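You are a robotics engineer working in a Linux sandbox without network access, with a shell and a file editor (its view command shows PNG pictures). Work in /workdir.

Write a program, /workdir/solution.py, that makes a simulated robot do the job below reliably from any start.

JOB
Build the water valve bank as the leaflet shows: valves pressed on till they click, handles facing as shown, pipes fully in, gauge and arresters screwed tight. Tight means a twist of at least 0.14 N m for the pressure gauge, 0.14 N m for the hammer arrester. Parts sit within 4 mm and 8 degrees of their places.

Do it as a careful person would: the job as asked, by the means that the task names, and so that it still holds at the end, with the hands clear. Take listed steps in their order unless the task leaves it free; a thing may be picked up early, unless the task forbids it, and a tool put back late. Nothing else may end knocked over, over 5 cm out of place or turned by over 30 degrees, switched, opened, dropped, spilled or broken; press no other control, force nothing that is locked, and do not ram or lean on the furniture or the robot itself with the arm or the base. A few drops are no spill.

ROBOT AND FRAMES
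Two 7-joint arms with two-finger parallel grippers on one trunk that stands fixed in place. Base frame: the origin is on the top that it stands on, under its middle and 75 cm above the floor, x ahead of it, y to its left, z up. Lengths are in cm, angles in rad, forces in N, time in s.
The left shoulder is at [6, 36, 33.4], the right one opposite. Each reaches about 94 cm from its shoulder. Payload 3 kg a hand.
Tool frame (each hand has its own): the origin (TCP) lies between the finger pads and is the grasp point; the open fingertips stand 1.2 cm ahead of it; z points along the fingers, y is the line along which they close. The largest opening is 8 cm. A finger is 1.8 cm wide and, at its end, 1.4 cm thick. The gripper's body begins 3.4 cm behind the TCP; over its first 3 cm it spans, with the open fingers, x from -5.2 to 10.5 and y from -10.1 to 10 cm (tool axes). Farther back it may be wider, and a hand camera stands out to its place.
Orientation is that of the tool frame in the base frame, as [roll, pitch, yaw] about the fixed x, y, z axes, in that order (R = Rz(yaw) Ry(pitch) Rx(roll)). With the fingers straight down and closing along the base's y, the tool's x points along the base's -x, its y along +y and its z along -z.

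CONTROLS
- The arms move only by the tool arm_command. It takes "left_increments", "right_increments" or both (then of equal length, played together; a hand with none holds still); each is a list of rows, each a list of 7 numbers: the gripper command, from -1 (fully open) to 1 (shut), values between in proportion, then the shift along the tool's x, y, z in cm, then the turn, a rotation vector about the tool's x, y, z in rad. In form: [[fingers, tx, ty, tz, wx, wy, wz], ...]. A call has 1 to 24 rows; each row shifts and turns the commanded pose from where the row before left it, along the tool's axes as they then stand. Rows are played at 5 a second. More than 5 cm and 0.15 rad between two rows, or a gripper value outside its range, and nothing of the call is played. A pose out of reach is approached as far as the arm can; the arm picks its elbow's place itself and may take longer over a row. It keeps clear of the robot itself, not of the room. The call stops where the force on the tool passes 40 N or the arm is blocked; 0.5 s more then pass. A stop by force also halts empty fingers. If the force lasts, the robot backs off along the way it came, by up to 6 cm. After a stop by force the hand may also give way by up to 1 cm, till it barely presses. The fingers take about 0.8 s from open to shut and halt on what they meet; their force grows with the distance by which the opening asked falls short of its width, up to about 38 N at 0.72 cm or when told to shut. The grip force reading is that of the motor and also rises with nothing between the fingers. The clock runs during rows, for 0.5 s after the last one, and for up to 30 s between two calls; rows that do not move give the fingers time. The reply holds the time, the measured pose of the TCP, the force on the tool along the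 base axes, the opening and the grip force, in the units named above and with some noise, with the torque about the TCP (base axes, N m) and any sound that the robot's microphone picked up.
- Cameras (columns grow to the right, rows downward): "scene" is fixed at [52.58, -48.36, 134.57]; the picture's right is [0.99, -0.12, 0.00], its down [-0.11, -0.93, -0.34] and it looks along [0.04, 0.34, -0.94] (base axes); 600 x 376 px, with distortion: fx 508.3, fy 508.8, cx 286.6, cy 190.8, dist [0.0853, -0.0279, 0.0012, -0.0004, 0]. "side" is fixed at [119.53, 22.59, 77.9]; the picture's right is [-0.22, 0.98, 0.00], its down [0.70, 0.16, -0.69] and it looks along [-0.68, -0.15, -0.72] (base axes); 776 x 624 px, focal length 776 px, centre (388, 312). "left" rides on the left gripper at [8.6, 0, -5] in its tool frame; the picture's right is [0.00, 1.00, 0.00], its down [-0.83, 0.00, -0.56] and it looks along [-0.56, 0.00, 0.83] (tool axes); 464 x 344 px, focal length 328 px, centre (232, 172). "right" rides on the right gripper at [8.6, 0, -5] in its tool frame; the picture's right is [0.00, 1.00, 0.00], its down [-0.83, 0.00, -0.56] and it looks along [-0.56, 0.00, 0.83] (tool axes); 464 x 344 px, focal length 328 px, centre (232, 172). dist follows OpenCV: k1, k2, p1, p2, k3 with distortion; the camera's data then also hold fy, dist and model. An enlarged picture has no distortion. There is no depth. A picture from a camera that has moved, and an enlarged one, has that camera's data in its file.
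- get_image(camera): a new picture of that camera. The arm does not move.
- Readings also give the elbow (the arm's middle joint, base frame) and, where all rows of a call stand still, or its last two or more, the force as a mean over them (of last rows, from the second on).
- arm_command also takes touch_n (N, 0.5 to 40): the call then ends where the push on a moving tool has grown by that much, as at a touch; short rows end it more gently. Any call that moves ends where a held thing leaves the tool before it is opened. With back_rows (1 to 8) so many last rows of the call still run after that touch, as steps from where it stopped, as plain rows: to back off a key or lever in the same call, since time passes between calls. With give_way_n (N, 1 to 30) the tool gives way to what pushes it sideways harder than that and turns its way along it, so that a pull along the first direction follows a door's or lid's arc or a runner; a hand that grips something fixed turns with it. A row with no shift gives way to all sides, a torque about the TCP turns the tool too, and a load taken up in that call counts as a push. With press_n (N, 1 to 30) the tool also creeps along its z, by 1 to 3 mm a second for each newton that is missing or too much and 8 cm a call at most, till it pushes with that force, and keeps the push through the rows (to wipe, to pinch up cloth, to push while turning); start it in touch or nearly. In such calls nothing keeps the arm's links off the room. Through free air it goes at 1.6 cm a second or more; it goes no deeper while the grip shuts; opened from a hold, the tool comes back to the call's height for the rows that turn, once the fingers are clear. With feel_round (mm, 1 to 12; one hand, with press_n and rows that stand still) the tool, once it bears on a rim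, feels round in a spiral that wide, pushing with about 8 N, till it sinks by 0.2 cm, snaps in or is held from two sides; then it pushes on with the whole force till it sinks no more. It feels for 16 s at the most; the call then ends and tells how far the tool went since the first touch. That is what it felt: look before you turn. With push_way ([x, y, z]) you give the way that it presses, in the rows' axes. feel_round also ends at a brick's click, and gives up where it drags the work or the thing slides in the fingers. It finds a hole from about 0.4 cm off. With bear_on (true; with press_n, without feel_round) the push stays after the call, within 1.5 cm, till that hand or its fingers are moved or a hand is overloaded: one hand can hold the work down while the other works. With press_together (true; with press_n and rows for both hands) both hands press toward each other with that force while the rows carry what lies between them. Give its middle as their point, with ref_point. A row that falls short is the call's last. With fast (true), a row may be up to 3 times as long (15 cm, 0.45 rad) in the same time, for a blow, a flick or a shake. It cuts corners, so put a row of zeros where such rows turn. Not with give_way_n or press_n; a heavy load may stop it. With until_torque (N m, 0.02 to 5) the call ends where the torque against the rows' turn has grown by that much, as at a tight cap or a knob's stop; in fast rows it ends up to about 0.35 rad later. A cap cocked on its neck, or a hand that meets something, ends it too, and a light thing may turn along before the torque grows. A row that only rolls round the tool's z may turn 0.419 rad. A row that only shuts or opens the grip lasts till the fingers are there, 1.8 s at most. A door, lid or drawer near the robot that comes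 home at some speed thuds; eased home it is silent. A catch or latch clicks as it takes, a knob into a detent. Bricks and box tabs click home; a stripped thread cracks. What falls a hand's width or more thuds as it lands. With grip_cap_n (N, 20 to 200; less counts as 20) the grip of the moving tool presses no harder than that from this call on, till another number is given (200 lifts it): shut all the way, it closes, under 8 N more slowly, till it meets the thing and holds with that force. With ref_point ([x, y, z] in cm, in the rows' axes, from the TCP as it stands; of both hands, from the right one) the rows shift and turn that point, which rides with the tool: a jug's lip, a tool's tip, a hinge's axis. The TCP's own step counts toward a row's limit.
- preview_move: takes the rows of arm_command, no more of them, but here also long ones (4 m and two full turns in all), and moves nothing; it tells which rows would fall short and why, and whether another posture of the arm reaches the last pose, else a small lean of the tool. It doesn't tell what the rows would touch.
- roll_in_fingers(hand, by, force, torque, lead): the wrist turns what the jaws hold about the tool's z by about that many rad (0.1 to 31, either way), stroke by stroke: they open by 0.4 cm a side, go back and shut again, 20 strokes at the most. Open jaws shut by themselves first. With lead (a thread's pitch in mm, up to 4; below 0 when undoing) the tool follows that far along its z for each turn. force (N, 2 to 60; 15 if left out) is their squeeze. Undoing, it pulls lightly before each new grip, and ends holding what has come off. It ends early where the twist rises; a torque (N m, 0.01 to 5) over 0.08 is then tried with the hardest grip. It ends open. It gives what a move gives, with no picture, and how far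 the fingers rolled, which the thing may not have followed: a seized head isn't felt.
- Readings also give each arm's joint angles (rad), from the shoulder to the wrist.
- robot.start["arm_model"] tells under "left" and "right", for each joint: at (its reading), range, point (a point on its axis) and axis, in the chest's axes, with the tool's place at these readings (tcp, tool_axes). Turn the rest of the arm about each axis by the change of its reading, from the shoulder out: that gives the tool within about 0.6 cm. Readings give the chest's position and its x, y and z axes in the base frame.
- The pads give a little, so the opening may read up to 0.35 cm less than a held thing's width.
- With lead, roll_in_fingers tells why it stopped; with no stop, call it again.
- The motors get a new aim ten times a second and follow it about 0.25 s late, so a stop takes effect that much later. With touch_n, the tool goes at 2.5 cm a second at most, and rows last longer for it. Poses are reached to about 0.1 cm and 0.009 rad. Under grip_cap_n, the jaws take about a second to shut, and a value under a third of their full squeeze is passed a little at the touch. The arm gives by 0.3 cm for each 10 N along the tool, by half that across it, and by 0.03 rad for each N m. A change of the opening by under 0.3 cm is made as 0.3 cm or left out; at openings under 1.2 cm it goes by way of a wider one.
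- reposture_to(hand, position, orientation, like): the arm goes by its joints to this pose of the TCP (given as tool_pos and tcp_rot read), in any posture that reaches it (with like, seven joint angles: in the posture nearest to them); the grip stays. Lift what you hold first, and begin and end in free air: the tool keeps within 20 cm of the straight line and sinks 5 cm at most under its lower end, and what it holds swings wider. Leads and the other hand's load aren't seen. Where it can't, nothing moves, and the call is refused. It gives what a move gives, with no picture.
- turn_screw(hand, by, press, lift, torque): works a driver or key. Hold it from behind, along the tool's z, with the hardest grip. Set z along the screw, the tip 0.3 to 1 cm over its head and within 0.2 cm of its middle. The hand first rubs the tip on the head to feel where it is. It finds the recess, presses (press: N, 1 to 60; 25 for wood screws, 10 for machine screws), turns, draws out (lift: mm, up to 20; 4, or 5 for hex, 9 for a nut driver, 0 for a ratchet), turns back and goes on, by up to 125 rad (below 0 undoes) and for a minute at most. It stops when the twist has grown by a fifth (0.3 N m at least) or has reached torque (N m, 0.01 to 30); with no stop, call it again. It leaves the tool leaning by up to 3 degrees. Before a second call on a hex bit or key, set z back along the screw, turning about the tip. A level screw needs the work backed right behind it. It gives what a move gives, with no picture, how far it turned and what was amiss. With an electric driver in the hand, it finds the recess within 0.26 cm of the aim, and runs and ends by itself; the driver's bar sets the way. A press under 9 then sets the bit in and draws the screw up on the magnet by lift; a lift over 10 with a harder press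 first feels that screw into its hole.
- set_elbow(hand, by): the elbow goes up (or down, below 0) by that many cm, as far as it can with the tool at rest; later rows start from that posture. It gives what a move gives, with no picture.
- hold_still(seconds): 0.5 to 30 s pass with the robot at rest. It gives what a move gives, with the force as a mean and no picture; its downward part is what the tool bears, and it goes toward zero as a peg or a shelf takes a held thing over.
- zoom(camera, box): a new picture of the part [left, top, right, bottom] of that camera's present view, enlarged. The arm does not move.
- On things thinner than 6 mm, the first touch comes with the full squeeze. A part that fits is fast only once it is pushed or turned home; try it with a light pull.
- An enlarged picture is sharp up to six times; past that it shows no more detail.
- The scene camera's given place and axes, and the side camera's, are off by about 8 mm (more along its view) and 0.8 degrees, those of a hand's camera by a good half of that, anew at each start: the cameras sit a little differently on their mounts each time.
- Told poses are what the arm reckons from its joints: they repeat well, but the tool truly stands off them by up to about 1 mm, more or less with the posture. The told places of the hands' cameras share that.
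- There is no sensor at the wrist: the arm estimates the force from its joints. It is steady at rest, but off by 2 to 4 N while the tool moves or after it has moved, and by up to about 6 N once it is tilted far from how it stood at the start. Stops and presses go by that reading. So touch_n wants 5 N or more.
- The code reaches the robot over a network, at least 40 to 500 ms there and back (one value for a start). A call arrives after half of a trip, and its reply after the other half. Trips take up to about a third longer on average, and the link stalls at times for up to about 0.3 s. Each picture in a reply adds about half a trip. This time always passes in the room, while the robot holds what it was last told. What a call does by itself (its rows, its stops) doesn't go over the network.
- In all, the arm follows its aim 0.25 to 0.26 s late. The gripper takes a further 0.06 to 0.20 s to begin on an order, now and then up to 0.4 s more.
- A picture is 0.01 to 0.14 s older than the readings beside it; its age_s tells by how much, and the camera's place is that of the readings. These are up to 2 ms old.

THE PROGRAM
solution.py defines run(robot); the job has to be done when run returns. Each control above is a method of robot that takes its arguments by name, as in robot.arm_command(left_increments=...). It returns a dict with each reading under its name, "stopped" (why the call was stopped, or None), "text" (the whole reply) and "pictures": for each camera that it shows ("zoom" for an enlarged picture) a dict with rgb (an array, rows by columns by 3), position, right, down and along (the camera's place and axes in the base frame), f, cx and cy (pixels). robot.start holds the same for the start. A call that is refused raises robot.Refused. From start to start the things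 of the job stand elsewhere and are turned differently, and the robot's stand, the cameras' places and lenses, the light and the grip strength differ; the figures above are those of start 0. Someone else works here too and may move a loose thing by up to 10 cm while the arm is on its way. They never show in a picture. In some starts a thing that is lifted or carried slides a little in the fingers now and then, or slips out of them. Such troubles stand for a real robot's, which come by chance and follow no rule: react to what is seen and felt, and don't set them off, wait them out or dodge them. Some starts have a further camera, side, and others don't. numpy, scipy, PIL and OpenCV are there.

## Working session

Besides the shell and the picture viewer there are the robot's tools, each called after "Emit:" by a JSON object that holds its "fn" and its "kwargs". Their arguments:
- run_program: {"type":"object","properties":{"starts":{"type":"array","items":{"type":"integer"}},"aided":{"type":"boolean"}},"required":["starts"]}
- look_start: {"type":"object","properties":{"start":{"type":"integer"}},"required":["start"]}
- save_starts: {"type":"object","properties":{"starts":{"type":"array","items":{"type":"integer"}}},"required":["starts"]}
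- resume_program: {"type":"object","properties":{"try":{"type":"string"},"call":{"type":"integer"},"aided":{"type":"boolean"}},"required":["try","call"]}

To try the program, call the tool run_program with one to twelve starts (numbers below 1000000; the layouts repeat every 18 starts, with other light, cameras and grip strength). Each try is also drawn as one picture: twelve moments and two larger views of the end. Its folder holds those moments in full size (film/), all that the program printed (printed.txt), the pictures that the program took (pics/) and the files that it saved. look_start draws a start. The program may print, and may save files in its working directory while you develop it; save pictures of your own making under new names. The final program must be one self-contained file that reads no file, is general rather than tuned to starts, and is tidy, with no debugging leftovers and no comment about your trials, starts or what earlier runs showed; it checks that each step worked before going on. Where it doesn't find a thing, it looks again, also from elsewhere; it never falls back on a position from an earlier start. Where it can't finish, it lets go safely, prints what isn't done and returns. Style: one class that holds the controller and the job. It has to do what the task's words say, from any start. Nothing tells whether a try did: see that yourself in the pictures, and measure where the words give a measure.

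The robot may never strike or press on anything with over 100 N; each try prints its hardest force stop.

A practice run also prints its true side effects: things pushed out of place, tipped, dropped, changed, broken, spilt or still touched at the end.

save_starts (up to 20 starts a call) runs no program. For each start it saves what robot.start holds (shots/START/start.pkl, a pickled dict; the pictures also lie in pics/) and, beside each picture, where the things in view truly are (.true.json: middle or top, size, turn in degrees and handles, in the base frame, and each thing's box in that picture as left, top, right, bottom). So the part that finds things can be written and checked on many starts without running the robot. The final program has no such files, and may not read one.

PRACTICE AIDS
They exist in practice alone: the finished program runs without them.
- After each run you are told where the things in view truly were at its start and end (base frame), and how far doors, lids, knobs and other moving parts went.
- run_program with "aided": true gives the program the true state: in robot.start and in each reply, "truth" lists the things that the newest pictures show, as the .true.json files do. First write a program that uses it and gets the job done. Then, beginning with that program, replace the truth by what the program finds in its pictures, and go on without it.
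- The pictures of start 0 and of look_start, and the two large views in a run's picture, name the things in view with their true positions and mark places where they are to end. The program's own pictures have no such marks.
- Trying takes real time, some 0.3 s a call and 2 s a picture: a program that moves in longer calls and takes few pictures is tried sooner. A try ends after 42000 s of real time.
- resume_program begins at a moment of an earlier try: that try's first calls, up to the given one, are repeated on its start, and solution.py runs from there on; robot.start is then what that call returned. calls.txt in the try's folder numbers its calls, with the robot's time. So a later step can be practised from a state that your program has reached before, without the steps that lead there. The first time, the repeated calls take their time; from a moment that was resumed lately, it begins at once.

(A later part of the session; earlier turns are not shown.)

```bash
cd /workdir && cat src/40_arm.py src/50_control.py src/60_looking.py
```

```text
# ---------------------------------------------------------------- the robot's own shape and joints

HANDS = ("left", "right")
OTHER = dict(zip(HANDS, HANDS[::-1]))
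FINGER = [loft((1.2, (-.9, .9), (0, 1.3)), (-1.0, (-.95, .95), (0, 1.45))),
          loft((-1.0, (-.95, .95), (0, 1.45)), (-2.5, (-1.05, 1.05), (0, 2.6)), (-3.6, (-1.05, 1.05), (0, 2.6)))]
PALM = [loft((-3.5, (-2, 2), (-10.1, 10.1)), (-8, (-3.2, 3.2), (-10.4, 10.4)), (-11, (-3.2, 3.2), (-10.4, 10.4))),
        block(PLAIN, (-5.2, -2), (-1.7, 1.7), (-8.7, -5))]
CAMERA_HOUSING = [loft((-4.6, (7.6, 10.5), (-1.6, 1.6)), (-9, (7, 11.4), (-2, 2))),
                  block(PLAIN, (2, 10), (-2, 2), (-11, -7.5))]
FINGER_POINTS = skin(FINGER, 0.5).points
PALM_POINTS = skin(PALM + CAMERA_HOUSING, 1.3).points
CAMERA = frame((8.6, 0, -5), axes_from((-0.56, 0, 0.83), Y))
MAST = rod(PLAIN, 0, 90, 6.5, at=(-1, -2.5, 0))


def finger_poses(width):
    return frame(width / 2 * Y), turned(math.pi * Z) @ frame(width / 2 * Y)


def hand_bodies(tool, width, housing=True):
    return ([body(FINGER, tool @ pose) for pose in finger_poses(width)]
            + [body(PALM + CAMERA_HOUSING if housing else PALM, tool)])


def finger_points(width):
    return np.vstack([apply(pose, FINGER_POINTS) for pose in finger_poses(width)])


def hand_room(poses, width, obstacles, enough):
    """Clearance of a hand at these poses; the palm is given a wider berth than the fingers."""
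    fingers, palm = (apply(np.array(poses), points).reshape(-1, 3) for points in (finger_points(width), PALM_POINTS))
    return clearance(palm, obstacles, clearance(fingers, obstacles, enough) + 0.4) - 0.4


def looking_at(target, distance, side, lean):
    """The tool pose that shows the target from that distance, with the camera toward the given side."""
    axes = axes_from(-Z, heading(side)) @ rot(lean * Y)
    camera = frame(axes=axes) @ CAMERA
    return frame(target - distance * camera[:3, 2] - camera[:3, 3], axes)


def arm_chain(model, chest):
    """Joint lines, tool pose and link shapes, all as they stand at the model's readings."""
    points, axes = apply(chest, model["point"]), np.array([unit(a) for a in model["axis"]]) @ chest[:3, :3].T
    across, _, along = np.array(model["tool_axes"])
    tool = chest @ frame(model["tcp"], axes_from(along, across))
    shoulder, upper, elbow, wrist = points[1:5]
    back, side = unit(axes[4] * (axes[4] @ (elbow - wrist))), axes[5]
    links = {1: [capsule(7, 0.3 * shoulder + 0.7 * upper, upper)],
             2: [capsule(6.5, elbow - 6 * axes[3], elbow + 6 * axes[3])],
             4: [capsule(6.5, wrist + 36 * back, wrist + 20 * back),
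                 capsule(5, wrist + 18 * back + 4 * side, wrist + 8 * side)],
             5: [capsule(5.5, wrist, *apply(tool, [-24 * Z, -15 * Z]))]}
    cross = np.array([np.cross(axis, -np.eye(3)) for axis in axes])
    low, high = np.array(model["range"]).T
    return SimpleNamespace(at=np.array(model["at"]), low=low, high=high, points=points, axes=axes, cross=cross,
                           tool=tool, links=links, skins={k: skin(shape, 3.0).points for k, shape in links.items()},
                           pedestal=rod(PLAIN, 0, shoulder[2] + 5, 9, at=shoulder * (1, 1, 0)))


def link_motions(arm, postures):
    """How each link has moved from where it stood at the model's readings, for a stack of postures."""
    angles = (np.atleast_2d(postures) - arm.at)[..., None, None]
    turns = np.eye(3) + np.sin(angles) * arm.cross + (1 - np.cos(angles)) * (arm.cross @ arm.cross)
    motions = np.tile(np.eye(4), turns.shape[:2] + (1, 1))
    motions[..., :3, :3] = turns
    motions[..., :3, 3] = arm.points - np.einsum("nkij,kj->nki", turns, arm.points)
    for k in range(1, 7):
        motions[:, k] = motions[:, k - 1] @ motions[:, k]
    return motions


def tool_poses(arm, postures):
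    return link_motions(arm, postures)[:, -1] @ arm.tool


def strain(arm, postures):
    """Per joint: grows near the ends of the ranges and as the elbow or the wrist swing aside."""
    share = (2 * postures - arm.low - arm.high) / (arm.high - arm.low)
    return 2 * share ** 10 + np.array([0, 0, 0.25, 0, 0.05, 0, 0]) * postures ** 2


def reaching(arm, goal, seeds, ease=0.0):
    """The postures, found from the seeds, that put the tool at the goal; `ease` relaxes them."""
    postures = np.array(seeds, float, ndmin=2)
    low, high = arm.low + 0.06, arm.high - 0.06
    for step in range(45 if ease else 12):
        motions = link_motions(arm, postures)
        tool, turns = motions[:, -1] @ arm.tool, motions[..., :3, :3]
        axes = np.einsum("nkij,kj->nki", turns, arm.axes)
        levers = tool[:, None, :3, 3] - motions[..., :3, 3] - np.einsum("nkij,kj->nki", turns, arm.points)
        effect = np.concatenate([np.cross(axes, levers) / 40, axes], 2)
        miss = np.hstack([(goal[:3, 3] - tool[:, :3, 3]) / 40,
                          rotvec(goal[:3, :3] @ tool[:, :3, :3].transpose(0, 2, 1))])
        wish = (strain(arm, postures - 0.01) - strain(arm, postures + 0.01)) / 0.02
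        wish = np.clip(wish * ease * (step < 35), -0.15, 0.15)
        rest = miss - np.einsum("nk,nkc->nc", wish, effect)
        normal = effect.transpose(0, 2, 1) @ effect + 1e-4 * np.eye(6)
        change = wish + (effect @ np.linalg.solve(normal, rest[..., None]))[..., 0]
        change *= 0.5 / np.maximum(np.abs(change).max(1, keepdims=True), 0.5)
        postures = np.clip(postures + change, low, high)
    return postures[np.abs(miss).max(1) < 2e-3]


def rows_between(start, end, fingers, stride):
    distance, angle = gap(start, end)
    count = max(1, math.ceil(max(distance / stride, angle / 0.13)))
    poses = [between(start, end, k / count) for k in range(count + 1)]
    steps = [inverse(a) @ b for a, b in zip(poses, poses[1:])]
    return [[fingers, *step[:3, 3].tolist(), *rotvec(step).tolist()] for step in steps]


# ---------------------------------------------------------------- the controller and the job

SEED_SPREAD = np.random.default_rng(0).normal(size=(32, 7)) * (1.0, 0.3, 0.4, 0.4, 0.8, 0.5, 1.6)
PARKING = {hand: frame((36, side * 66, 40), axes_from(-Z, heading(-side * 2.2))) for hand, side in zip(HANDS, (1, -1))}

# A station: the x and y looked at, the distance, the side that the camera is on, and the tool's lean.
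CALIBRATION_STATIONS = [(0, 0, 27, -QUARTER, 0), (-9, 0, 25, math.pi, 0.35), (8, 0, 27, QUARTER, 0),
                        (9, 0, 22, -2.4, 0), (-6, 0, 22, -0.8, 0), (0, 0, 30, 2.4, 0)]
SURVEY_STATIONS = [
    {"right": [(-24, 5, 37, -QUARTER, 0), (-24, 3, 36, -2.8, 0)], "left": [(28, 2, 33, math.pi, 0), (28, 1, 33, 1.9, 0)]},
    {"right": [(-33, 2, 30, -0.6, 0), (-10, 10, 30, -2.2, 0.2), (-30, -3, 30, 2.2, 0)],
     "left": [(28, 0, 33, -1.9, 0), (34, 8, 30, 2.6, 0), (5, 0, 36, math.pi, 0.3)]},
    {"right": [(-40, 8, 36, -QUARTER, 0.2), (-15, -8, 34, math.pi, 0.2), (5, -5, 34, -2.2, 0.2)],
     "left": [(40, 15, 36, math.pi, 0), (10, 12, 32, -QUARTER, 0.2), (25, -5, 32, 2.6, 0.2)]}]
# Where hands may meet: a spot above the board and an extra height. Where a part may be put down.
MEETING_SPOTS = [((x, y, 0), height) for height in (0, 4, 9) for x, y in ((-24, 2), (-17, -1), (-30, 0))]
FREE_SPOTS = [*itertools.product((-36, -32.6, -29, -25.8, -22), (-2.7, 5.2, 12)), *((x, 13) for x in range(-16, 38, 4))]


class ValveBankJob:
    """Steps that fail raise RuntimeError; `mount` catches it, makes things safe and tries again."""

    def __init__(self, robot):
        self.robot = robot
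        self.reading = dict(robot.start)
        chest = frame(robot.start["chest position"], np.array(robot.start["chest axes"]).T)
        self.arms = {hand: arm_chain(robot.start["arm_model"][hand], chest) for hand in HANDS}
        self.fingers = {hand: -1.0 for hand in HANDS}
        self.held = {}
        self.mounts = {camera: body([]) for camera in robot.start["pictures"]}
        self.fixed_cameras = {name: picture for name, picture in robot.start["pictures"].items() if name not in HANDS}
        self.table, self.stand = body(TABLE), body([MAST] + [arm.pedestal for arm in self.arms.values()])
        self.bank, self.board, self.rack, self.leaflet = body([]), body([]), body([]), body([])
        self.unseen = body(UNSEEN_TABLE)
        self.loose, self.mounted = [], []

    # ------------------------------------------------------------ readings and moves

    def call(self, control, **arguments):
        try:
            reply = getattr(self.robot, control)(**arguments)
        except self.robot.Refused as refusal:
            raise RuntimeError(f"{control} was refused ({refusal})") from None
        self.reading.update(reply)
        for hand, hold in self.held.items():
            hold.part.pose = self.tool(hand) @ hold.grip
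        return reply

    def tool(self, hand):
        axes = Rotation.from_euler("xyz", self.reading[hand + "_tcp_rot"]).as_matrix()
        return frame(self.reading[hand + "_tool_pos"], axes)

    def joints(self, hand):
        return np.array(self.reading[hand + "_joint angles"])

    def width(self, hand):
        return self.reading[hand + "_width"]

    def play(self, hand, rows, **options):
        for first in range(0, len(rows), 24):
            reply = self.call("arm_command", **{hand + "_increments": rows[first:first + 24]}, **options)
            if reply["stopped"]:
                break
        return reply

    def stay(self, hand, count, **options):
        return self.play(hand, [[self.fingers[hand]] + [0.0] * 6] * count, **options)

    def open_to(self, hand, width):
        self.fingers[hand] = 1 - width / 4
        self.stay(hand, 1)

    def slide(self, hand, goal, stride=3.0, **options):
        """A straight move that may end early; returns why it did."""
        return self.play(hand, rows_between(self.tool(hand), goal, self.fingers[hand], stride), **options)["stopped"]

    def move(self, hand, goal, stride=3.0, **options):
        """A straight move that has to arrive."""
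        stopped = self.slide(hand, goal, stride, **options)
        distance, angle = gap(self.tool(hand), goal)
        if distance > 0.6 or angle > 0.05:
            raise RuntimeError(f"the {hand} hand did not arrive ({stopped or 'out of reach'})")

    # ------------------------------------------------------------ planning clear of things

    def link_bodies(self, hand, posture):
        motions = link_motions(self.arms[hand], posture)[0]
        return [body(shape, motions[k]) for k, shape in self.arms[hand].links.items()]

    def arm_bodies(self, hand, posture, width):
        return self.link_bodies(hand, posture) + hand_bodies(tool_poses(self.arms[hand], posture)[0], width)

    def things(self, *left_out):
        return [self.table, self.stand, self.rack, self.unseen] + self.scenery(*left_out)

    def scenery(self, *left_out):
        return without([self.bank, self.board, self.leaflet] + self.loose + self.mounted, *left_out)

    def obstacles(self, hand):
        other = OTHER[hand]
        load = [self.held[other].part] if other in self.held else []
        return self.things() + self.arm_bodies(other, self.joints(other), self.width(other)) + load

    def link_points(self, hand, postures):
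        arm = self.arms[hand]
        motions = link_motions(arm, postures)
        return np.vstack([apply(motions[:, k], points).reshape(-1, 3) for k, points in arm.skins.items()])

    def posture_for(self, hand, poses, obstacles):
        """The easiest posture at the first pose from which straight moves lead through the others.

        Returns it with its cost, or None.
        """
        arm = self.arms[hand]
        found = reaching(arm, poses[-1], np.vstack([self.joints(hand), (arm.low + arm.high) / 2 + SEED_SPREAD]), 0.6)
        costs = strain(arm, found).sum(1) + 0.03 * np.abs(found - self.joints(hand)).max(1)
        for k in sorted(np.unique(costs.round(1), return_index=True)[1], key=costs.__getitem__):
            chain = [found[k:k + 1]]
            for pose in poses[-2::-1]:
                chain.append(reaching(arm, pose, chain[-1]) if len(chain[-1]) else chain[-1])
            if costs[k] < 2 and len(chain[-1]) and clearance(self.link_points(hand, np.vstack(chain)), obstacles, 2) > 1:
                return chain[-1][0], strain(arm, np.vstack(chain)).sum(1).max()
        return None

    def route(self, hand, end):
        """Postures from the present one to `end`, with free joint moves between them."""
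        arm, start, obstacles = self.arms[hand], self.joints(hand), self.obstacles(hand)
        carried = [PALM_POINTS, finger_points(self.width(hand))[::3]]
        if hand in self.held:
            carried.append(apply(self.held[hand].grip, self.held[hand].part.kind.skin.points[::3]))
        carried, known = np.vstack(carried), {}

        def room(a, b):
            key = (a.tobytes(), b.tobytes())
            if key not in known:
                steps = np.linspace(a, b, 1 + math.ceil(np.abs(b - a) @ (20, 20, 12, 14, 6, 6, 4)))
                points = np.vstack([self.link_points(hand, steps), *apply(tool_poses(arm, steps), carried)])
                known[key] = clearance(points, obstacles, 2.5)
            return known[key]

        def lifted(posture):
            pose = tool_poses(arm, posture)[0]
            inward = unit((arm.points[0] - pose[:3, 3]) * (1, 1, 0)) * (np.linalg.norm(pose[:2, 3] - arm.points[0, :2]) > 65)
            return [[]] + [list(reaching(arm, frame(h * (Z + 0.3 * inward)) @ pose, posture)) for h in (7, 15, 25)]

        ways = [(a, b) for a in lifted(start) for b in lifted(end)]
        middles = (start + end) / 2 + 0.4 * SEED_SPREAD - (0, 0.3, 0, 0, 0, 0, 0)
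        routes = [[start, *a, *b, end] for a, b in ways]
        routes.sort(key=lambda way: len(way) + np.abs(np.diff(way, axis=0)).max(1).sum())
        routes += [[start, *a, middle, *b, end] for middle in np.clip(middles, arm.low + 0.1, arm.high - 0.1)
                   for a, b in (ways[5], ways[10])]
        needed = min(room(start, start), room(end, end)) - 0.4
        for way in routes:
            if all(room(a, b) > needed for a, b in zip(way, way[1:])):
                return way
        raise RuntimeError(f"no free way for the {hand} arm")

    def swing(self, hand, start, end, pose=None):
        """A move by the joints, split where it would curve too far; rows stand in if it is refused."""
        poses = tool_poses(self.arms[hand], np.linspace(start, end, 9))
        path = poses[:, :3, 3]
        curve = np.linalg.norm(path - np.linspace(path[0], path[-1], 9), axis=1).max()
        if curve > 14 or path[:, 2].min() < min(path[0, 2], path[-1, 2]) - 3:
            self.swing(hand, start, (start + end) / 2)
            self.swing(hand, (start + end) / 2, end, pose)
            return
        pose = poses[-1] if pose is None else pose
        try:
            stopped = self.call("reposture_to", hand=hand, position=pose[:3, 3].tolist(), like=end.tolist(),
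                                orientation=Rotation.from_matrix(pose[:3, :3]).as_euler("xyz").tolist())["stopped"]
        except RuntimeError:
            chain = [self.tool(hand), *poses[1:-1], pose]
            rows = [row for a, b in zip(chain, chain[1:]) for row in rows_between(a, b, self.fingers[hand], 4.0)]
            stopped = self.play(hand, rows)["stopped"]
        if stopped or gap(self.tool(hand), pose)[0] > 1.5:
            raise RuntimeError(f"the {hand} arm did not get through ({stopped or 'out of reach'})")

    def travel(self, hand, *poses):
        """Goes through free air to the first pose, in a posture that also suits the others."""
        plan = self.posture_for(hand, poses, self.obstacles(hand))
        if plan is None:
            raise RuntimeError(f"the {hand} arm cannot reach there")
        way = self.route(hand, plan[0])
        for start, end in zip(way, way[1:]):
            self.swing(hand, start, end, poses[0] if end is way[-1] else None)

    def park(self, hand):
        if gap(self.tool(hand), PARKING[hand])[0] > 2:
            self.travel(hand, PARKING[hand])


    # ------------------------------------------------------------ looking

    def look(self, camera, box=None):
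        if camera in HANDS:
            picture = self.call("get_image", camera=camera)["pictures"][camera]
        else:
            height, width = self.fixed_cameras[camera]["rgb"].shape[:2]
            picture = self.call("zoom", camera=camera, box=box or [0, 0, width, height])["pictures"]["zoom"]
        screens = [self.stand, self.rack]
        for hand in HANDS:
            screens += hand_bodies(self.tool(hand), self.width(hand), hand != camera)
            screens += self.link_bodies(hand, self.joints(hand)) if hand != camera else []
        return view_of(picture, self.mounts[camera], screens)

    def tile(self, camera, x):
        """An enlarged view from a fixed camera of the board around that x."""
        whole = view_of(self.fixed_cameras[camera], self.mounts[camera])
        middle = apply(self.bank.pose, (x, 3, 3))
        half = whole.size / 2 * min(48 * scale_at(whole, middle) / whole.size[1], 1)
        centre = np.clip(project(whole, middle), half, whole.size - half)
        return self.look(camera, np.clip([centre - half, centre + half], 0, whole.size).ravel().tolist())

    def peer(self, hand, station):
        """A view from a station, which is given in the bank's frame; None if the hand cannot get there."""
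        x, y, distance, side, lean = station
        pose = self.bank.pose @ looking_at((x, y, 3), distance, side, lean)
        if hand_room([pose], self.width(hand), self.obstacles(hand), 3) < 2:
            return None
        try:
            self.travel(hand, pose)
        except RuntimeError:
            return None
        return self.look(hand)

    def put_bank(self, pose):
        for thing in (self.bank, self.board, self.rack, self.unseen):
            thing.pose = pose

    def find_bank(self):
        def views():
            yield from (self.look(camera) for camera in self.fixed_cameras)
            for hand, side in zip(HANDS, (1, -1)):
                self.travel(hand, looking_at((55, side * 10, 0), 55, math.pi, 0))
                yield self.look(hand)
                self.park(hand)

        pose = next((pose for view in views() if (pose := manifold_in(view)) is not None), None)
        if pose is None:
            raise RuntimeError("the manifold was not found")
        self.bank.shape, self.board.shape, self.rack.shape = MANIFOLD.shape, BOARD, RACK
        self.unseen.shape = UNSEEN_PARTS
        self.put_bank(pose)

    def align_fixed_cameras(self):
        """Corrects their places by the bank, and finds the leaflet with them."""
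        sightings = []
        for camera in self.fixed_cameras:
            mount = self.mounts[camera]
            mount.pose = np.eye(4)
            mount.aligned = fit(self.bank, [self.tile(camera, 0)], [], [freedom(mount, 0.9, 0.015)],
                                (4, 3, 2, 1, 0.5, 0.25)) > 0.6
            if not mount.aligned:
                mount.pose = np.eye(4)
            sightings.append(leaflet_in(self.look(camera), self.bank))
        clarity, pose = max(sightings, key=lambda sighting: sighting[0])
        self.leaflet.shape, self.leaflet.pose = (LEAFLET, pose) if clarity > 0.07 else (BEHIND_BOARD, self.bank.pose)

    def calibrate(self):
        """Finds where each hand's camera truly sits, and with them where the bank is."""
        views = []
        for hand in ("right", "left"):
            self.align_fixed_cameras()
            own = []
            for station in CALIBRATION_STATIONS:
                if len(own) < 4 and (view := self.peer(hand, station)):
                    if not views + own and (pose := manifold_in(view)) is not None:
                        self.put_bank(pose)
                    own.append(view)
            self.park(hand)
            views += own
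            free = [level_freedom(self.bank)] + [freedom(self.mounts[name], (0.4, 0.4, 0.9), 0.01) for name in HANDS]
            fit(self.bank, views, [], free, (1.5, 1.0, 0.6))
            free += [freedom(view.station, 0.05, 0.001) for view in views]
            if len(own) < 2 or fit(self.bank, views, [], free, (0.4, 0.2, 0.12)) < 0.6:
                raise RuntimeError(f"the {hand} hand's camera could not be calibrated")
            self.put_bank(self.bank.pose)
        self.align_fixed_cameras()

    def needed(self, kind):
        """How many parts of the kind should be lying about."""
        taken = self.mounted + [hold.part for hold in self.held.values()]
        return sum(seat.kind is kind for seat in STEPS) - sum(thing.kind is kind for thing in taken)

    def missing(self):
        return [kind for kind in KINDS if sum(thing.kind is kind for thing in self.loose) < self.needed(kind)]

    def survey(self):
        """Finds all loose parts afresh, from further stations as long as any is missing."""
        self.loose, self.unseen.shape = [], UNSEEN_PARTS
        for hand in HANDS:
            self.park(hand)
        for stations in SURVEY_STATIONS:
            views = [self.tile(camera, x) for camera in self.fixed_cameras if self.mounts[camera].aligned
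                     for x in (-30, -8, 29)]
            for hand, own in stations.items():
                views = [view for station in own if (view := self.peer(hand, station))] + views
                self.park(hand)
            for usual in (True, True, False):
                for thing in new_parts(views, self.missing(), usual, self.bank, self.scenery()):
                    if any(thing.kind is kind for kind in self.missing()):
                        self.loose.append(thing)
            if not self.missing():
                break
        self.unseen.shape = []

    def glance(self, hand, target):
        """Brings what the hand's camera shows up to date; returns whether the target is still there."""
        view = self.look(hand)
        for thing in list(self.loose):
            others, trial = self.scenery(thing), copy_of(thing)
            if thing is target or in_sight(view, thing, others) > 0.8:
                if settle(trial, [view], others, height=0.12) < (0.5 if thing is target else 0.35):
                    self.loose = without(self.loose, thing)
                elif thing is target or gap(trial.pose, thing.pose)[0] > 0.7:
                    thing.pose = trial.pose
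        kinds = [kind for kind in KINDS if self.needed(kind)]
        self.loose += [thing for thing in new_parts([view], kinds, True, self.bank, self.scenery()) if thing.match > 0.68]
        return any(thing is target for thing in self.loose)

    def holds(self, hand):
        return abs(self.width(hand) - self.held[hand].width) < 0.55

    def check_hold(self, hand):
        """Measures how the part sits in the fingers now; returns the view."""
        hold, view, tool = self.held[hand], self.look(hand), self.tool(hand)
        turn = 0.01 + 0.15 * (Y + hold.part.kind.handle * np.abs(hold.grip[:3, 2]))
        free = part_freedom(hold.part, (0.4, 0.1, 0.4), turn, tool, inverse(hold.grip)[:3, 3])
        if not self.holds(hand) or fit(hold.part, [view], self.scenery(), [free], (1.0, 0.5, 0.25, 0.12, 0.1)) < 0.45:
            raise RuntimeError(f"the {hold.part.kind.name} is not in the {hand} hand as it should be")
        hold.grip = inverse(tool) @ hold.part.pose
        return view

    def seat_in(self, view, seat, thing):
        """The seat's pose as this very view shows it, which takes out the errors of arm and camera."""
        shapes = [moved(other.shape, other.seat.pose) for other in without(self.mounted, thing)]
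        built = body(sum(shapes, self.bank.shape), self.bank.pose)
        fit(built, [view], [thing] + self.loose, [freedom(built, 0.12, 0.002, pivot=seat.pose[:3, 3])], (0.4, 0.2, 0.12))
        return frame(apply(built.pose, seat.pose[:3, 3]), (self.bank.pose @ seat.pose)[:3, :3])
```

```bash
cd /workdir && cat src/70_handling.py src/80_joining.py dev/log.py dev/vis.py dev/truth.py dev/off.py
```

```text
    # ------------------------------------------------------------ choosing how to hold a part

    def placing(self, hand, grip, kind, place):
        """The best tool pose that puts a part so held at the place, with its cost; or None."""
        things, options = self.things(), []
        for spin in [0] if kind.handle else around(12):
            tool = place @ turned(spin * Z) @ inverse(grip)
            room = hand_room([tool, raised(tool, 3)], 2 * corners_of(kind.shape)[:, 1].max() + 1.2, things, 1.2)
            if room > 0.3 and (posture := self.posture_for(hand, [raised(tool, 12), raised(tool, 5), tool], things)):
                options.append((posture[1] + 1.2 - room, tool))
        return min(options, key=lambda option: option[0], default=None)

    def grasp_room(self, tool, opening):
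        poses = [tool, backed(tool, 2), backed(tool, 5), backed(tool, 16), raised(tool, 3), raised(tool, 7)]
        return hand_room(poses, opening, self.things(), 0.7)

    def plan_pick(self, parts, seat=None):
        """The cheapest free and reachable way to take one of the parts, for that seat or just away."""
        options = [(grasp.cost + 2.5 * angle_between(tool[:3, 2], -Z), thing, flip, grasp, tool)
                   for thing in parts for flip in thing.kind.flips for grasp in thing.kind.grasps
                   if (tool := thing.pose @ flip @ grasp.pose)[2, 2] < -0.7]
        things, best, placings = self.things(), None, {}
        for cost, thing, flip, grasp, tool in sorted(options, key=lambda option: option[0]):
            if best and cost + 0.15 > best.cost:
                break
            if hand_room([tool], grasp.width + 0.4, [thing], 0.1) < 0.03:
                continue
            for play, penalty in ((1.6, 0), (0.9, 0.5)):
                room = self.grasp_room(tool, grasp.width + play)
                rough = cost + penalty + 2 * max(0.5 - room, 0)
                for hand in HANDS if room > 0.12 and not (best and rough + 0.15 > best.cost) else ():
                    posture = self.posture_for(hand, [backed(tool, 16), backed(tool, 7), tool], things)
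                    total = rough + posture[1] if posture else math.inf
                    if posture and seat and grasp.use == MOUNT:
                        key = hand, thing.kind.handle and id(grasp)
                        if key not in placings:
                            placings[key] = self.placing(hand, inverse(grasp.pose), seat.kind, self.bank.pose @ seat.pose)
                        total += 0.3 * placings[key][0] if placings[key] else math.inf
                    if total < (best.cost if best else math.inf):
                        best = SimpleNamespace(cost=total, hand=hand, part=thing, flip=flip, grasp=grasp,
                                               tool=tool, opening=grasp.width + play)
        return best

    def plan_meeting(self, giver, seat):
        """Where the other hand can take the part over by its top; the hands lean toward each other."""
        taker, hold, things, options = OTHER[giver], self.held[giver], self.things(), []
        kind = hold.part.kind
        giving = hand_bodies(np.eye(4), hold.width) + hand_bodies(np.eye(4), hold.width + 1.6)
        mounting = [grasp for grasp in kind.grasps if grasp.use == MOUNT]
        for flip, grasp in itertools.product(kind.flips, mounting):
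            relative = hold.grip @ flip @ grasp.pose
            room = hand_room([backed(relative, distance) for distance in (0, 3, 7)], grasp.width + 1.4, giving, 1.0)
            if room > 0.15:
                options.append((grasp.cost - room, flip, grasp, relative))
        toward = math.atan2(*(self.arms[taker].points[0] - self.arms[giver].points[0])[1::-1])
        best = None
        for cost, flip, grasp, relative in sorted(options, key=lambda option: option[0])[:10]:
            if best and cost + 0.6 > best.cost:
                break
            placing = self.placing(taker, inverse(grasp.pose), kind, self.bank.pose @ seat.pose)
            meeting = frame(relative[:3, 3] / 2, axes_from(Z + relative[:3, 2] - 0.05 * X, Z - relative[:3, 2]))
            for (spot, height), swing, roll in itertools.product(MEETING_SPOTS, (0, -0.4, 0.4), (0, -0.4, 0.4)):
                total = cost + 0.3 * placing[0] + 0.05 * height + 0.2 * abs(roll) if placing else math.inf
                if total + 0.6 > (best.cost if best else 1e9):
                    continue
                axes = axes_from(-Z, heading(toward + swing)) @ rot(roll * X)
                offer = frame(apply(self.bank.pose, spot) + (12 + height) * Z, axes) @ inverse(meeting)
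                take = offer @ relative
                if hand_room([offer, take], 6, things, 3) < 2.2:
                    continue
                first = self.posture_for(giver, [offer, backed(offer, 12)], things)
                if first:
                    arm = self.arm_bodies(giver, first[0], hold.width)
                    second = self.posture_for(taker, [backed(take, 18), backed(take, 7), take], things + arm)
                    if second and total + first[1] + second[1] < (best.cost if best else math.inf):
                        best = SimpleNamespace(cost=total + first[1] + second[1], offer=offer, flip=flip, grasp=grasp)
        return best

    # ------------------------------------------------------------ taking, passing and putting down

    def shut_on(self, hand, thing, grasp, **options):
        self.fingers[hand] = 1.0
        self.stay(hand, 1, **options)
        if abs(self.width(hand) - grasp.width) > 0.55:
            self.open_to(hand, min(grasp.width + 1.6, 8))
            raise RuntimeError(f"the {hand} hand missed the {thing.kind.name}")
        grip = inverse(self.tool(hand)) @ thing.pose
        grip[1, 3] = inverse(grasp.pose)[1, 3]
        self.held[hand] = SimpleNamespace(part=thing, grip=grip, width=self.width(hand), use=grasp.use, lay=thing.pose)

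    def let_go(self, hand, play=1.2):
        hold = self.held.pop(hand)
        self.open_to(hand, min(hold.width + play, 8))
        return hold.part

    def pick(self, plan):
        """Closes in on a part, looking twice on the way; returns False if things are not as planned."""
        hand, thing, tool = plan.hand, plan.part, plan.tool
        self.park(OTHER[hand])
        self.travel(hand, backed(tool, 16), backed(tool, 7), tool)
        self.open_to(hand, plan.opening)
        for distance in (7, 2.5):
            present, tool = self.glance(hand, thing), thing.pose @ plan.flip @ plan.grasp.pose
            shift, turn = gap(tool, plan.tool)
            if not present or shift > 1.5 or turn > 0.3 or self.grasp_room(tool, plan.opening) < 0.05:
                self.slide(hand, backed(plan.tool, 16))
                return False
            self.move(hand, backed(tool, distance), **({"touch_n": 10} if distance < 7 else {}))
        self.move(hand, tool, 0.5, touch_n=10)
        thing.pose = thing.pose @ plan.flip
        self.shut_on(hand, thing, plan.grasp, grip_cap_n=200)
        self.loose = without(self.loose, thing)
        self.move(hand, raised(self.tool(hand), 3), 1.0)
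        self.slide(hand, raised(self.tool(hand), 10))
        self.check_hold(hand)
        return True

    def hand_over(self, giver, meeting):
        taker, hold = OTHER[giver], self.held[giver]
        self.travel(giver, meeting.offer, backed(meeting.offer, 12))
        self.check_hold(giver)
        take = hold.part.pose @ meeting.flip @ meeting.grasp.pose
        self.open_to(taker, meeting.grasp.width + 1.4)
        self.travel(taker, backed(take, 18), backed(take, 7), take)
        self.move(taker, backed(take, 6))
        self.check_hold(giver)
        thing = body(hold.part.shape, hold.part.pose @ meeting.flip, kind=hold.part.kind)
        free = part_freedom(thing, 0.12, 0.01, None, thing.kind.middle)
        fit(thing, [self.look(taker)], self.scenery(), [free], (0.5, 0.25, 0.12))
        take = thing.pose @ meeting.grasp.pose
        if hand_room([take], self.width(taker), hand_bodies(self.tool(giver), hold.width), 1) < 0:
            raise RuntimeError(f"the {thing.kind.name} has slid too far to be passed on")
        self.move(taker, backed(take, 2.5), 1.5)
        self.move(taker, take, 0.5, touch_n=10)
        self.shut_on(taker, thing, meeting.grasp, grip_cap_n=200)
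        self.let_go(giver, 1.6)
        self.move(giver, backed(self.tool(giver), 12), 2.0)
        self.check_hold(taker)
        self.park(giver)

    def put_down(self, hand):
        """Sets the part on a free spot of the board: upright if the hold allows, else as it lay."""
        hold, things, options = self.held[hand], self.things(), []
        kind = hold.part.kind
        rest = kind.rests[0].pose if hold.grip[2, 2] < -0.7 else frame(axes=hold.lay[:3, :3])
        rest = frame(-apply(rest, kind.middle) * (1, 1, 0) - apply(rest, corners_of(kind.shape))[:, 2].min() * Z) @ rest
        for spot, spin in itertools.product(FREE_SPOTS, around(8)):
            place = self.bank.pose @ frame((*spot, BOARD_TOP), rot(spin * Z)) @ rest
            tool = place @ inverse(hold.grip)
            room = min(clearance(apply(place, kind.skin.points), without(things, self.table, self.board), 3),
                       hand_room([tool, backed(tool, 5)], hold.width + 1.2, without(things, self.table, self.board), 3))
            if room > 0.8:
                options.append((0.03 * np.linalg.norm(tool[:2, 3] - self.arms[hand].points[0, :2]) - room, tool))
        reachable = (tool for _, tool in sorted(options, key=lambda option: option[0])
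                     if self.posture_for(hand, [raised(tool, 13), tool], things))
        if (tool := next(reachable, None)) is None:
            raise RuntimeError(f"there is no free spot for the {kind.name}")
        self.travel(hand, raised(tool, 13), tool)
        self.move(hand, raised(tool, 2))
        self.slide(hand, raised(tool, -1.0), 0.2, touch_n=6)
        self.loose.append(self.let_go(hand))
        self.withdraw(hand)

    def withdraw(self, hand):
        self.slide(hand, backed(self.tool(hand), 4), 1.5)
        self.slide(hand, raised(self.tool(hand), 9))

    def fetch(self, seat):
        """Ends with a hand holding a part for the seat by its top, along its axis; returns that hand."""
        surveyed = False
        for _ in range(8):
            wanted = [thing for thing in self.loose if thing.kind is seat.kind]
            plan = self.plan_pick(wanted, seat)
            if plan is None and not surveyed:
                self.survey()
                surveyed = True
                continue
            if plan is None:
                plan = self.plan_pick([other for other in without(self.loose, *wanted) if any(
                    np.linalg.norm(middle_of(other) - middle_of(thing)) < 8 for thing in wanted)])
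            if plan is None:
                break
            if not self.pick(plan):
                continue
            if plan.part.kind is seat.kind and plan.grasp.use == MOUNT:
                return plan.hand
            if plan.part.kind is seat.kind and plan.grasp.use == PASS and (meeting := self.plan_meeting(plan.hand, seat)):
                self.hand_over(plan.hand, meeting)
                return OTHER[plan.hand]
            self.put_down(plan.hand)
        raise RuntimeError(f"no {seat.kind.name} could be taken")

    # ------------------------------------------------------------ joining

    def aim(self, hand, seat):
        """Looks at the held part and its seat; returns the tool pose that would seat it."""
        hold = self.held[hand]
        place = self.seat_in(self.check_hold(hand), seat, hold.part)
        if not seat.kind.handle:
            place[:3, :3] = axes_from(Z, hold.part.pose[:3, 0])
        return place @ inverse(hold.grip)

    def push(self, hand, force, **options):
        """Presses straight down for a while; returns how far the hand sank."""
        before = self.tool(hand)
        self.stay(hand, 8, press_n=force, push_way=(-before[2, :3]).tolist(), **options)
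        return before[2, 3] - self.tool(hand)[2, 3]

    def set_on(self, hand, seat):
        """Brings the part down till it has entered its mate; returns the tool pose that would seat it."""
        kind, place = seat.kind, self.bank.pose @ seat.pose
        placing = self.placing(hand, self.held[hand].grip, kind, place)
        if placing is None:
            raise RuntimeError(f"the {kind.name} cannot be seated the way it is held")
        goal = placing[1]
        top = max([11.0] + [thing.pose[2, 3] + thing.kind.length for thing in self.mounted])
        self.travel(hand, raised(goal, top + 3 - place[2, 3]), raised(goal, 5), goal)
        self.check_hold(hand)
        self.move(hand, raised(goal, kind.entry + 3))
        for attempt in range(4):
            for height in (1.2, 0.4):
                goal = self.aim(hand, seat)
                self.move(hand, raised(goal, kind.entry + height), 1.0)
            self.slide(hand, goal, 0.25, touch_n=6)
            feeling = {"feel_round": 2 + attempt} if attempt or kind.threaded else {}
            self.push(hand, 8 if kind.threaded else 26, **feeling)
            goal = self.aim(hand, seat)
            if self.tool(hand)[2, 3] - goal[2, 3] < kind.entry - 0.3:
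                return goal
            self.move(hand, raised(self.tool(hand), 2), 0.5)
        raise RuntimeError(f"the {kind.name} did not go onto its mate")

    def press_home(self, hand, seat):
        """Presses till the part sinks no more, then squares its handle."""
        for _ in range(6):
            if self.push(hand, 30) < 0.03:
                break
        if seat.kind.handle:
            tool, goal = self.tool(hand), self.aim(hand, seat)
            spin = rotvec(goal[:3, :3] @ tool[:3, :3].T)[2]
            if abs(spin) > 0.035:
                axis = frame(self.held[hand].part.pose[:3, 3])
                self.slide(hand, axis @ turned(spin * Z) @ inverse(axis) @ tool)
        self.let_go(hand)
        return True

    def screw_tight(self, hand, seat):
        """Runs the part down its thread, then twists on till the fingers slip; returns whether it is tight."""
        thing, width = self.held[hand].part, self.held[hand].width
        place, tool = self.bank.pose @ seat.pose, self.tool(hand)
        del self.held[hand]
        for _ in range(6):
            reply = self.call("roll_in_fingers", hand=hand, by=6.28, force=15, torque=0.2, lead=2.0)
            if "rose" in reply["text"]:
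                break
        self.fingers[hand] = 1.0
        self.stay(hand, 1, grip_cap_n=20 if width > 4 else 200)
        before = self.reading[hand + "_wrist_torque"][2]
        self.play(hand, [[1.0, 0, 0, 0, 0, 0, 0.05]] * 9 + [[1.0] + [0] * 6] * 2)
        twist = self.reading[hand + "_wrist_torque"][2] - before
        self.open_to(hand, width + 1.2)
        return True

    def offset(self, hand, thing):
        """How a mounted part stands relative to its seat, as the hand's camera shows it; None if it is not there."""
        view, trial = self.look(hand), copy_of(thing)
        trial.pose = place = self.seat_in(view, thing.seat, thing)
        free = part_freedom(trial, (0.05, 0.05, 1.0), (0.005, 0.005, 0.3), None, (0, 0, 0))
        match = fit(trial, [view], self.scenery(thing), [free], (1.5, 0.8, 0.4, 0.2, 0.12))
        return inverse(place) @ trial.pose if match > 0.45 else None

    def secure(self, hand, seat):
        """Fastens a part that has entered its mate, lets go and checks; returns whether it is right."""
        kind, grasp = seat.kind, inverse(self.held[hand].grip)
        thing = body(kind.shape, self.bank.pose @ seat.pose, kind=kind, seat=seat)
        for _ in range(3):
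            fast = self.screw_tight(hand, seat) if kind.threaded else self.press_home(hand, seat)
            tool = self.tool(hand)
            self.move(hand, backed(tool, 6), 2.0)
            offset = self.offset(hand, thing)
            if offset is None:
                raise RuntimeError(f"the {kind.name} did not stay on its seat")
            done = fast and offset[2, 3] < 0.35 and abs(rotvec(offset)[2]) < 0.08
            break
        self.mounted.append(thing)
        self.slide(hand, raised(self.tool(hand), 7))
        return True

    # ------------------------------------------------------------ the job

    def recover(self):
        """Puts down whatever is still held and gets both hands clear."""
        for hand in HANDS:
            if hand in self.held and (not self.holds(hand) or len(self.held) > 1):
                self.let_go(hand)
        for hand in sorted(HANDS, key=lambda hand: hand in self.held):
            if gap(self.tool(hand), PARKING[hand])[0] > 2:
                self.withdraw(hand)
            if hand in self.held:
                self.put_down(hand)
            self.park(hand)

    def mount(self, seat):
        for _ in range(5):
            try:
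                hand = self.fetch(seat)
                self.set_on(hand, seat)
                return self.secure(hand, seat)
            except RuntimeError as trouble:
                print(f"{seat.name}: {trouble}")
            self.recover()
            self.survey()
        return False

    def work(self):
        done = 0
        try:
            for hand in HANDS:
                self.slide(hand, raised(self.tool(hand), 8))
                self.park(hand)
            self.find_bank()
            self.calibrate()
            self.survey()
            while done < len(STEPS) and self.mount(STEPS[done]):
                done += 1
            self.recover()
        except RuntimeError as trouble:
            print(f"Stopped: {trouble}")
        print("Not done: " + ", ".join(seat.name for seat in STEPS[done:]) if STEPS[done:] else "The valve bank is built.")


def run(robot):
    ValveBankJob(robot).work()

# ======== dev only
import pickle, time, traceback, functools
MTRUE=turned(math.pi/4*Z)@frame((40,-32.5,0))
def R_(v,n=2): return np.round(np.asarray(v,float),n).tolist()
class Spy:
    def __init__(s,r): s.r=r; s.start=r.start; s.Refused=r.Refused; s.log=[]; s.stack=[]; s.st=dict(r.start); s.truth=r.start.get('truth'); s.n=0
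    def __getattr__(s,name):
        def f(**kw):
            s.n+=1
            try: rep=getattr(s.r,name)(**kw)
            except s.r.Refused as e:
                print('   REFUSED',s.n,name,kw.get('hand'),R_(kw.get('position',0),0),str(e)[:150]); raise
            s.st.update({k:v for k,v in rep.items() if k!='pictures'})
            h=kw.get('hand') or ('left' if 'left_increments' in kw else 'right')
            if name in('zoom','get_image'):
                s.truth=rep.get('truth'); j=s.job
                s.log.append(dict(cam=kw['camera'],tag='/'.join(s.stack[1:]),n=s.n,step=len(j.mounted),pic=list(rep['pictures'].values())[0],truth=rep.get('truth'),st={k:v for k,v in s.st.items() if k.startswith(('left_','right_','time'))},
                    mounts={k:m.pose for k,m in j.mounts.items()},bank=j.bank.pose,leaflet=j.leaflet.pose,loose=[(p.kind.name,p.pose) for p in j.loose],held={k:(v.part.kind.name,v.grip) for k,v in j.held.items()}))
            else:
                extra=[l for l in rep['text'].split('\n') if not l.startswith(('left_','right_','time','chest','truth')) and l.strip()]
                opts={k:v for k,v in kw.items() if k in('touch_n','press_n','feel_round','until_torque','grip_cap_n','by')}
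                d=np.abs(np.array(rep[h+'_joint angles'])-kw['like']).max() if 'like' in kw else 0
                if extra or d>.3 or 'press_n' in kw or 'by' in kw or s.stack[-2:-1]==['screw_tight'] or s.stack[-1]=='screw_tight':
                    print(f"    . {s.n} t{rep['time']} {s.stack[-1]} {name[:4]} {h[0]} {opts} p{R_(rep[h+'_tool_pos'])} F{rep[h+'_force']} T{rep[h+'_wrist_torque']} w{rep[h+'_width']} dq{d:.1f}",[e[:130] for e in extra])
            return rep
        return f
def near_truth(spy,c,name):
    ts=[t for t in spy.truth or [] if name.split()[-1] in t['name'] and (name.split()[0] in t['name'])]
    return min(ts,key=lambda t:np.linalg.norm(np.subtract(t['centre'],c)),default=None)
def centre_of(p): return apply(p.pose,p.kind.middle+(.7*X if p.kind.handle else 0))
def err(spy,p):
    t=near_truth(spy,centre_of(p),p.kind.name)
    return '' if t is None else f"err{R_(centre_of(p)-t['centre'])} y{t['yaw']} t{t['tilt']}"
LASTFIT=[0]
_fit=fit
def fit(*a,**k):
    LASTFIT[0]=_fit(*a,**k); return LASTFIT[0]
def spied(robot):
    spy=Spy(robot); j=ValveBankJob(spy); spy.job=j; cpu={}
    def wrap(name):
        f=getattr(j,name)
        def g(*a,**k):
            spy.stack.append(name); t=time.process_time()
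            if name=='mount': print(f"== {a[0].name} call {spy.n} t{spy.st['time']} cpu {time.process_time():.0f}")
            try: r=f(*a,**k)
            except RuntimeError as e:
                if not hasattr(e,'told'): e.told=1; print('   !!',spy.n,'/'.join(spy.stack),e,'fit',round(LASTFIT[0],2))
                raise
            finally: spy.stack.pop(); cpu[name]=cpu.get(name,0)+time.process_time()-t
            if name=='calibrate': d=inverse(MTRUE)@j.bank.pose; print('  bank',R_(d[:3,3]),R_(rotvec(d)[2],4),{k:getattr(m,'aligned',R_(m.pose[:3,3])) for k,m in j.mounts.items()},'leaflet',R_((inverse(MTRUE)@j.leaflet.pose)[:2,3],1),j.leaflet.shape is LEAFLET)
            if name=='survey': print('  survey',spy.n,'missing',[k.name for k in j.missing()],[(p.kind.name[:1]+p.kind.name.split()[-1][:1],R_(apply(inverse(MTRUE),middle_of(p))[:2],0),R_(p.match)) for p in j.loose if p.match<.75])
            if name=='plan_pick': print('  plan',r and (r.hand,r.part.kind.name,R_(apply(inverse(MTRUE),middle_of(r.part)),1),'use',r.grasp.use,'w',r.grasp.width,r.opening,'lean',R_(angle_between(r.tool[:3,2],-Z)),'cost',R_(r.cost)),f'{time.process_time()-t:.1f}s')
            if name=='plan_meeting': print('  meeting',r and (R_(apply(inverse(MTRUE),r.offer[:3,3]),0),R_(r.cost),r.grasp.cost),f'{time.process_time()-t:.1f}s')
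            if name=='glance': print('  glance',spy.n,r,err(spy,a[1]),'loose',len(j.loose),'of',sum(j.needed(k) for k in KINDS))
            if name=='check_hold': h=j.held[a[0]]; print(f"  hold {spy.n} {spy.stack[-1]} m{LASTFIT[0]:.2f} w{j.width(a[0])} tcp{R_(inverse(h.grip)[:3,3])} ax{R_(h.grip[:3,2],3)}",err(spy,h.part))
            if name=='aim': print(f"   aim m{LASTFIT[0]:.2f} part-seat",R_(j.held[a[0]].part.pose[:3,3]-(r@j.held[a[0]].grip)[:3,3]),'local',R_((r@j.held[a[0]].grip)[:3,3]-(j.bank.pose@a[1].pose)[:3,3]),'spin',R_(rotvec(r[:3,:3]@j.tool(a[0])[:3,:3].T),3))
            if name=='offset': print(f"  offset {spy.n} m{LASTFIT[0]:.2f}",r is not None and (R_(r[:3,3]),R_(np.degrees(rotvec(r)[2]),1)),err(spy,a[1]))
            return r
        setattr(j,name,g)
    for n in 'work mount calibrate survey plan_pick plan_meeting glance check_hold aim offset pick hand_over put_down set_on secure screw_tight press_home recover fetch travel peer find_bank align_fixed_cameras withdraw placing inspect'.split():
        if hasattr(j,n): wrap(n)
    return spy,j,cpu
def run(robot):
    spy,j,cpu=spied(robot)
    try: j.work()
    finally:
        pickle.dump(spy.log,open('log.pkl','wb')); print('cpu',{k:round(v) for k,v in cpu.items() if v>3},'calls',spy.n,'t',spy.st['time'])
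import sys,pickle,glob,time
sys.path.insert(0,'/workdir/tmp')
from mont import mont
open('/workdir/tmp/all_src.py','w').write(_src:=''.join(open(f).read() for f in sorted(glob.glob('/workdir/src/*.py')))); exec(compile(_src,'/workdir/tmp/all_src.py','exec'))
np.set_printoptions(precision=3,suppress=True,linewidth=170)
MTRUE=turned(math.pi/4*Z)@frame((40,-32.5,0))
def overlay(view,bodies,k=2,others=()):
    im=cv2.resize(np.clip(view.rgb,0,255).astype(np.uint8)[:,:,::-1].copy(),None,fx=k,fy=k,interpolation=cv2.INTER_CUBIC)
    for b in bodies:
        e=expected_edges(view,b,without(list(bodies)+list(others),b))
        if e is None: continue
        for p in project(view,apply(b.pose,e.points)):
            cv2.circle(im,(int(((p[0]+.5)*k-.5)*16),int(((p[1]+.5)*k-.5)*16)),int(7*k),(0,255,0),-1,cv2.LINE_AA,4)
    return im
def toolof(st,h): return frame(st[h+'_tool_pos'],Rotation.from_euler('xyz',st[h+'_tcp_rot']).as_matrix())
def loadrun(f):
    L=pickle.load(open(f,'rb')); mounts={c:body([]) for c in('left','right','scene','side')}; V=[]
    for e in L:
        sc=[b for h in HANDS for b in hand_bodies(toolof(e['st'],h),e['st'][h+'_width'],h!=e['cam'])]
        v=view_of(e['pic'],mounts[e['cam']],sc); v.tag=e['tag']; v.cam=e['cam']; v.truth=e['truth']; v.st=e['st']; V.append(v)
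    return V,mounts
RUNS=sorted(glob.glob('/workdir/runs/01[12]_*/log.pkl'))
def quality(view,bodies,others=(),k=2,span=.15,crop=None):
    im=cv2.resize(np.clip(view.rgb,0,255).astype(np.uint8)[:,:,::-1].copy(),None,fx=k,fy=k,interpolation=cv2.INTER_CUBIC); P=[]
    for b in bodies:
        e=expected_edges(view,b,without(list(bodies)+list(others),b))
        if e is None: continue
        sc=scale_at(view,apply(b.pose,e.points.mean(0))); f,tr,cl=measured_edges(view,b,e,int(np.clip(span*sc,2,40)))
        for p,a,t,c in zip(project(view,apply(b.pose,e.points)),f,tr,cl):
            if t>0: P.append(p); cv2.circle(im,(int(((p[0]+.5)*k-.5)*16),int(((p[1]+.5)*k-.5)*16)),int(6*k),(255,0,255) if c<.3 else (0,255,0) if abs(a)<1+.05*sc else (0,255,255),-1,cv2.LINE_AA,4)
    if crop and P:
        c=(np.min(P,0)+np.max(P,0))/2*k; im=cv2.getRectSubPix(im,crop,(float(c[0]),float(c[1])))
    return im
def loadjob(f):
    """views of a job log, as the job had them"""
    L=pickle.load(open(f,'rb')); V=[]; st0=pickle.load(open('/workdir/shots/4/start.pkl','rb')); j=ValveBankJob(SimpleNamespace(start=st0))
    for e in L:
        sc=[j.stand,body(RACK,e['bank'])]
        for h in HANDS:
            sc+=hand_bodies(toolof(e['st'],h),e['st'][h+'_width'],h!=e['cam'])
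            if h!=e['cam']: sc+=j.link_bodies(h,np.array(e['st'][h+'_joint angles']))
        v=view_of(e['pic'],body([],e['mounts'][e['cam']]),sc); v.__dict__.update({k:e[k] for k in e if k not in('pic','mounts')})
        v.fix=[body(MANIFOLD.shape,e['bank']),body(BOARD,e['bank']),body(LEAFLET,e['leaflet'])]; V.append(v)
    return V
def bgr(v): return np.clip(v.rgb,0,255).astype(np.uint8)[:,:,::-1].copy()
NAMED={k.name:k for k in KINDS}
def calibrated(f):
    V,mo=loadrun(f); C=pickle.load(open('/workdir/tmp/cal.pkl','rb'))[f]
    for k in mo: mo[k].pose=C[1][k]
    return V,mo,C[0]
def kind_of(name):
    t=RED if 'red' in name else BLUE
    return VALVES[t] if 'valve' in name else PIPES[t] if 'pipe' in name else GAUGE if 'gauge' in name else ARRESTER
def centre_of(p): return apply(p.pose,p.kind.middle+(.7*X if 'valve' in p.kind.name else 0))
def all_truth(V):
    T=[]
    for v in V:
        for t in v.truth or []:
            if not any(u['name']==t['name'] and np.linalg.norm(np.subtract(u['centre'],t['centre']))<1 for u in T): T.append(t)
    if sum('arrester' in t['name'] for t in T)<2: T.append(dict(name='hammer arrester',centre=list(apply(MTRUE,(27.9,3.45,5.75))),tilt=0,yaw=45))
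    return T
def upright_parts(T):
    return [body(kind_of(t['name']).shape,frame(np.array(t['centre'])-kind_of(t['name']).middle),kind=kind_of(t['name'])) for t in T if 'valve' not in t['name']]
exec(open('/workdir/dev/vis.py').read()); exec(open('/workdir/dev/truth.py').read())
import json
def stub(n):
    st=pickle.load(open(f'/workdir/shots/{n}/start.pkl','rb')); j=ValveBankJob(SimpleNamespace(start=st))
    j.bank.shape,j.board.shape,j.rack.shape=MANIFOLD.shape,BOARD,RACK; j.put_bank(MTRUE); j.unseen.shape=[]
    j.leaflet.shape,j.leaflet.pose=LEAFLET,MTRUE@frame((-3,23.4,0))
    T=all_truth([SimpleNamespace(truth=(lambda d: d if isinstance(d,list) else d.get('things',d))(json.load(open(f)))) for f in glob.glob(f'/workdir/shots/{n}/pics/*.true.json')])
    for t in T:
        if not any(w in t['name'] for w in('valve','pipe','gauge','arrester')): continue
        k=kind_of(t['name']); R=rot(math.radians(t['yaw'])*Z)
        if t['tilt']>20: R=R@rot((.3 if t['centre'][2]>1.5 else 0)*Y)@rot(QUARTER*X)
        c=np.array(t['centre'],float)
        if t['tilt']>20 and abs(t['tilt']-90)>3: c[2]=2.1
        j.loose.append(body(k.shape,frame(c-R@(k.middle+.7*X*k.handle),R),kind=k))
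    for h in HANDS:
        q=j.posture_for(h,[PARKING[h]],[])[0]; j.reading[h+'_joint angles']=q; j.reading[h+'_tool_pos']=PARKING[h][:3,3]; j.reading[h+'_tcp_rot']=Rotation.from_matrix(PARKING[h][:3,:3]).as_euler('xyz')
    return j
```

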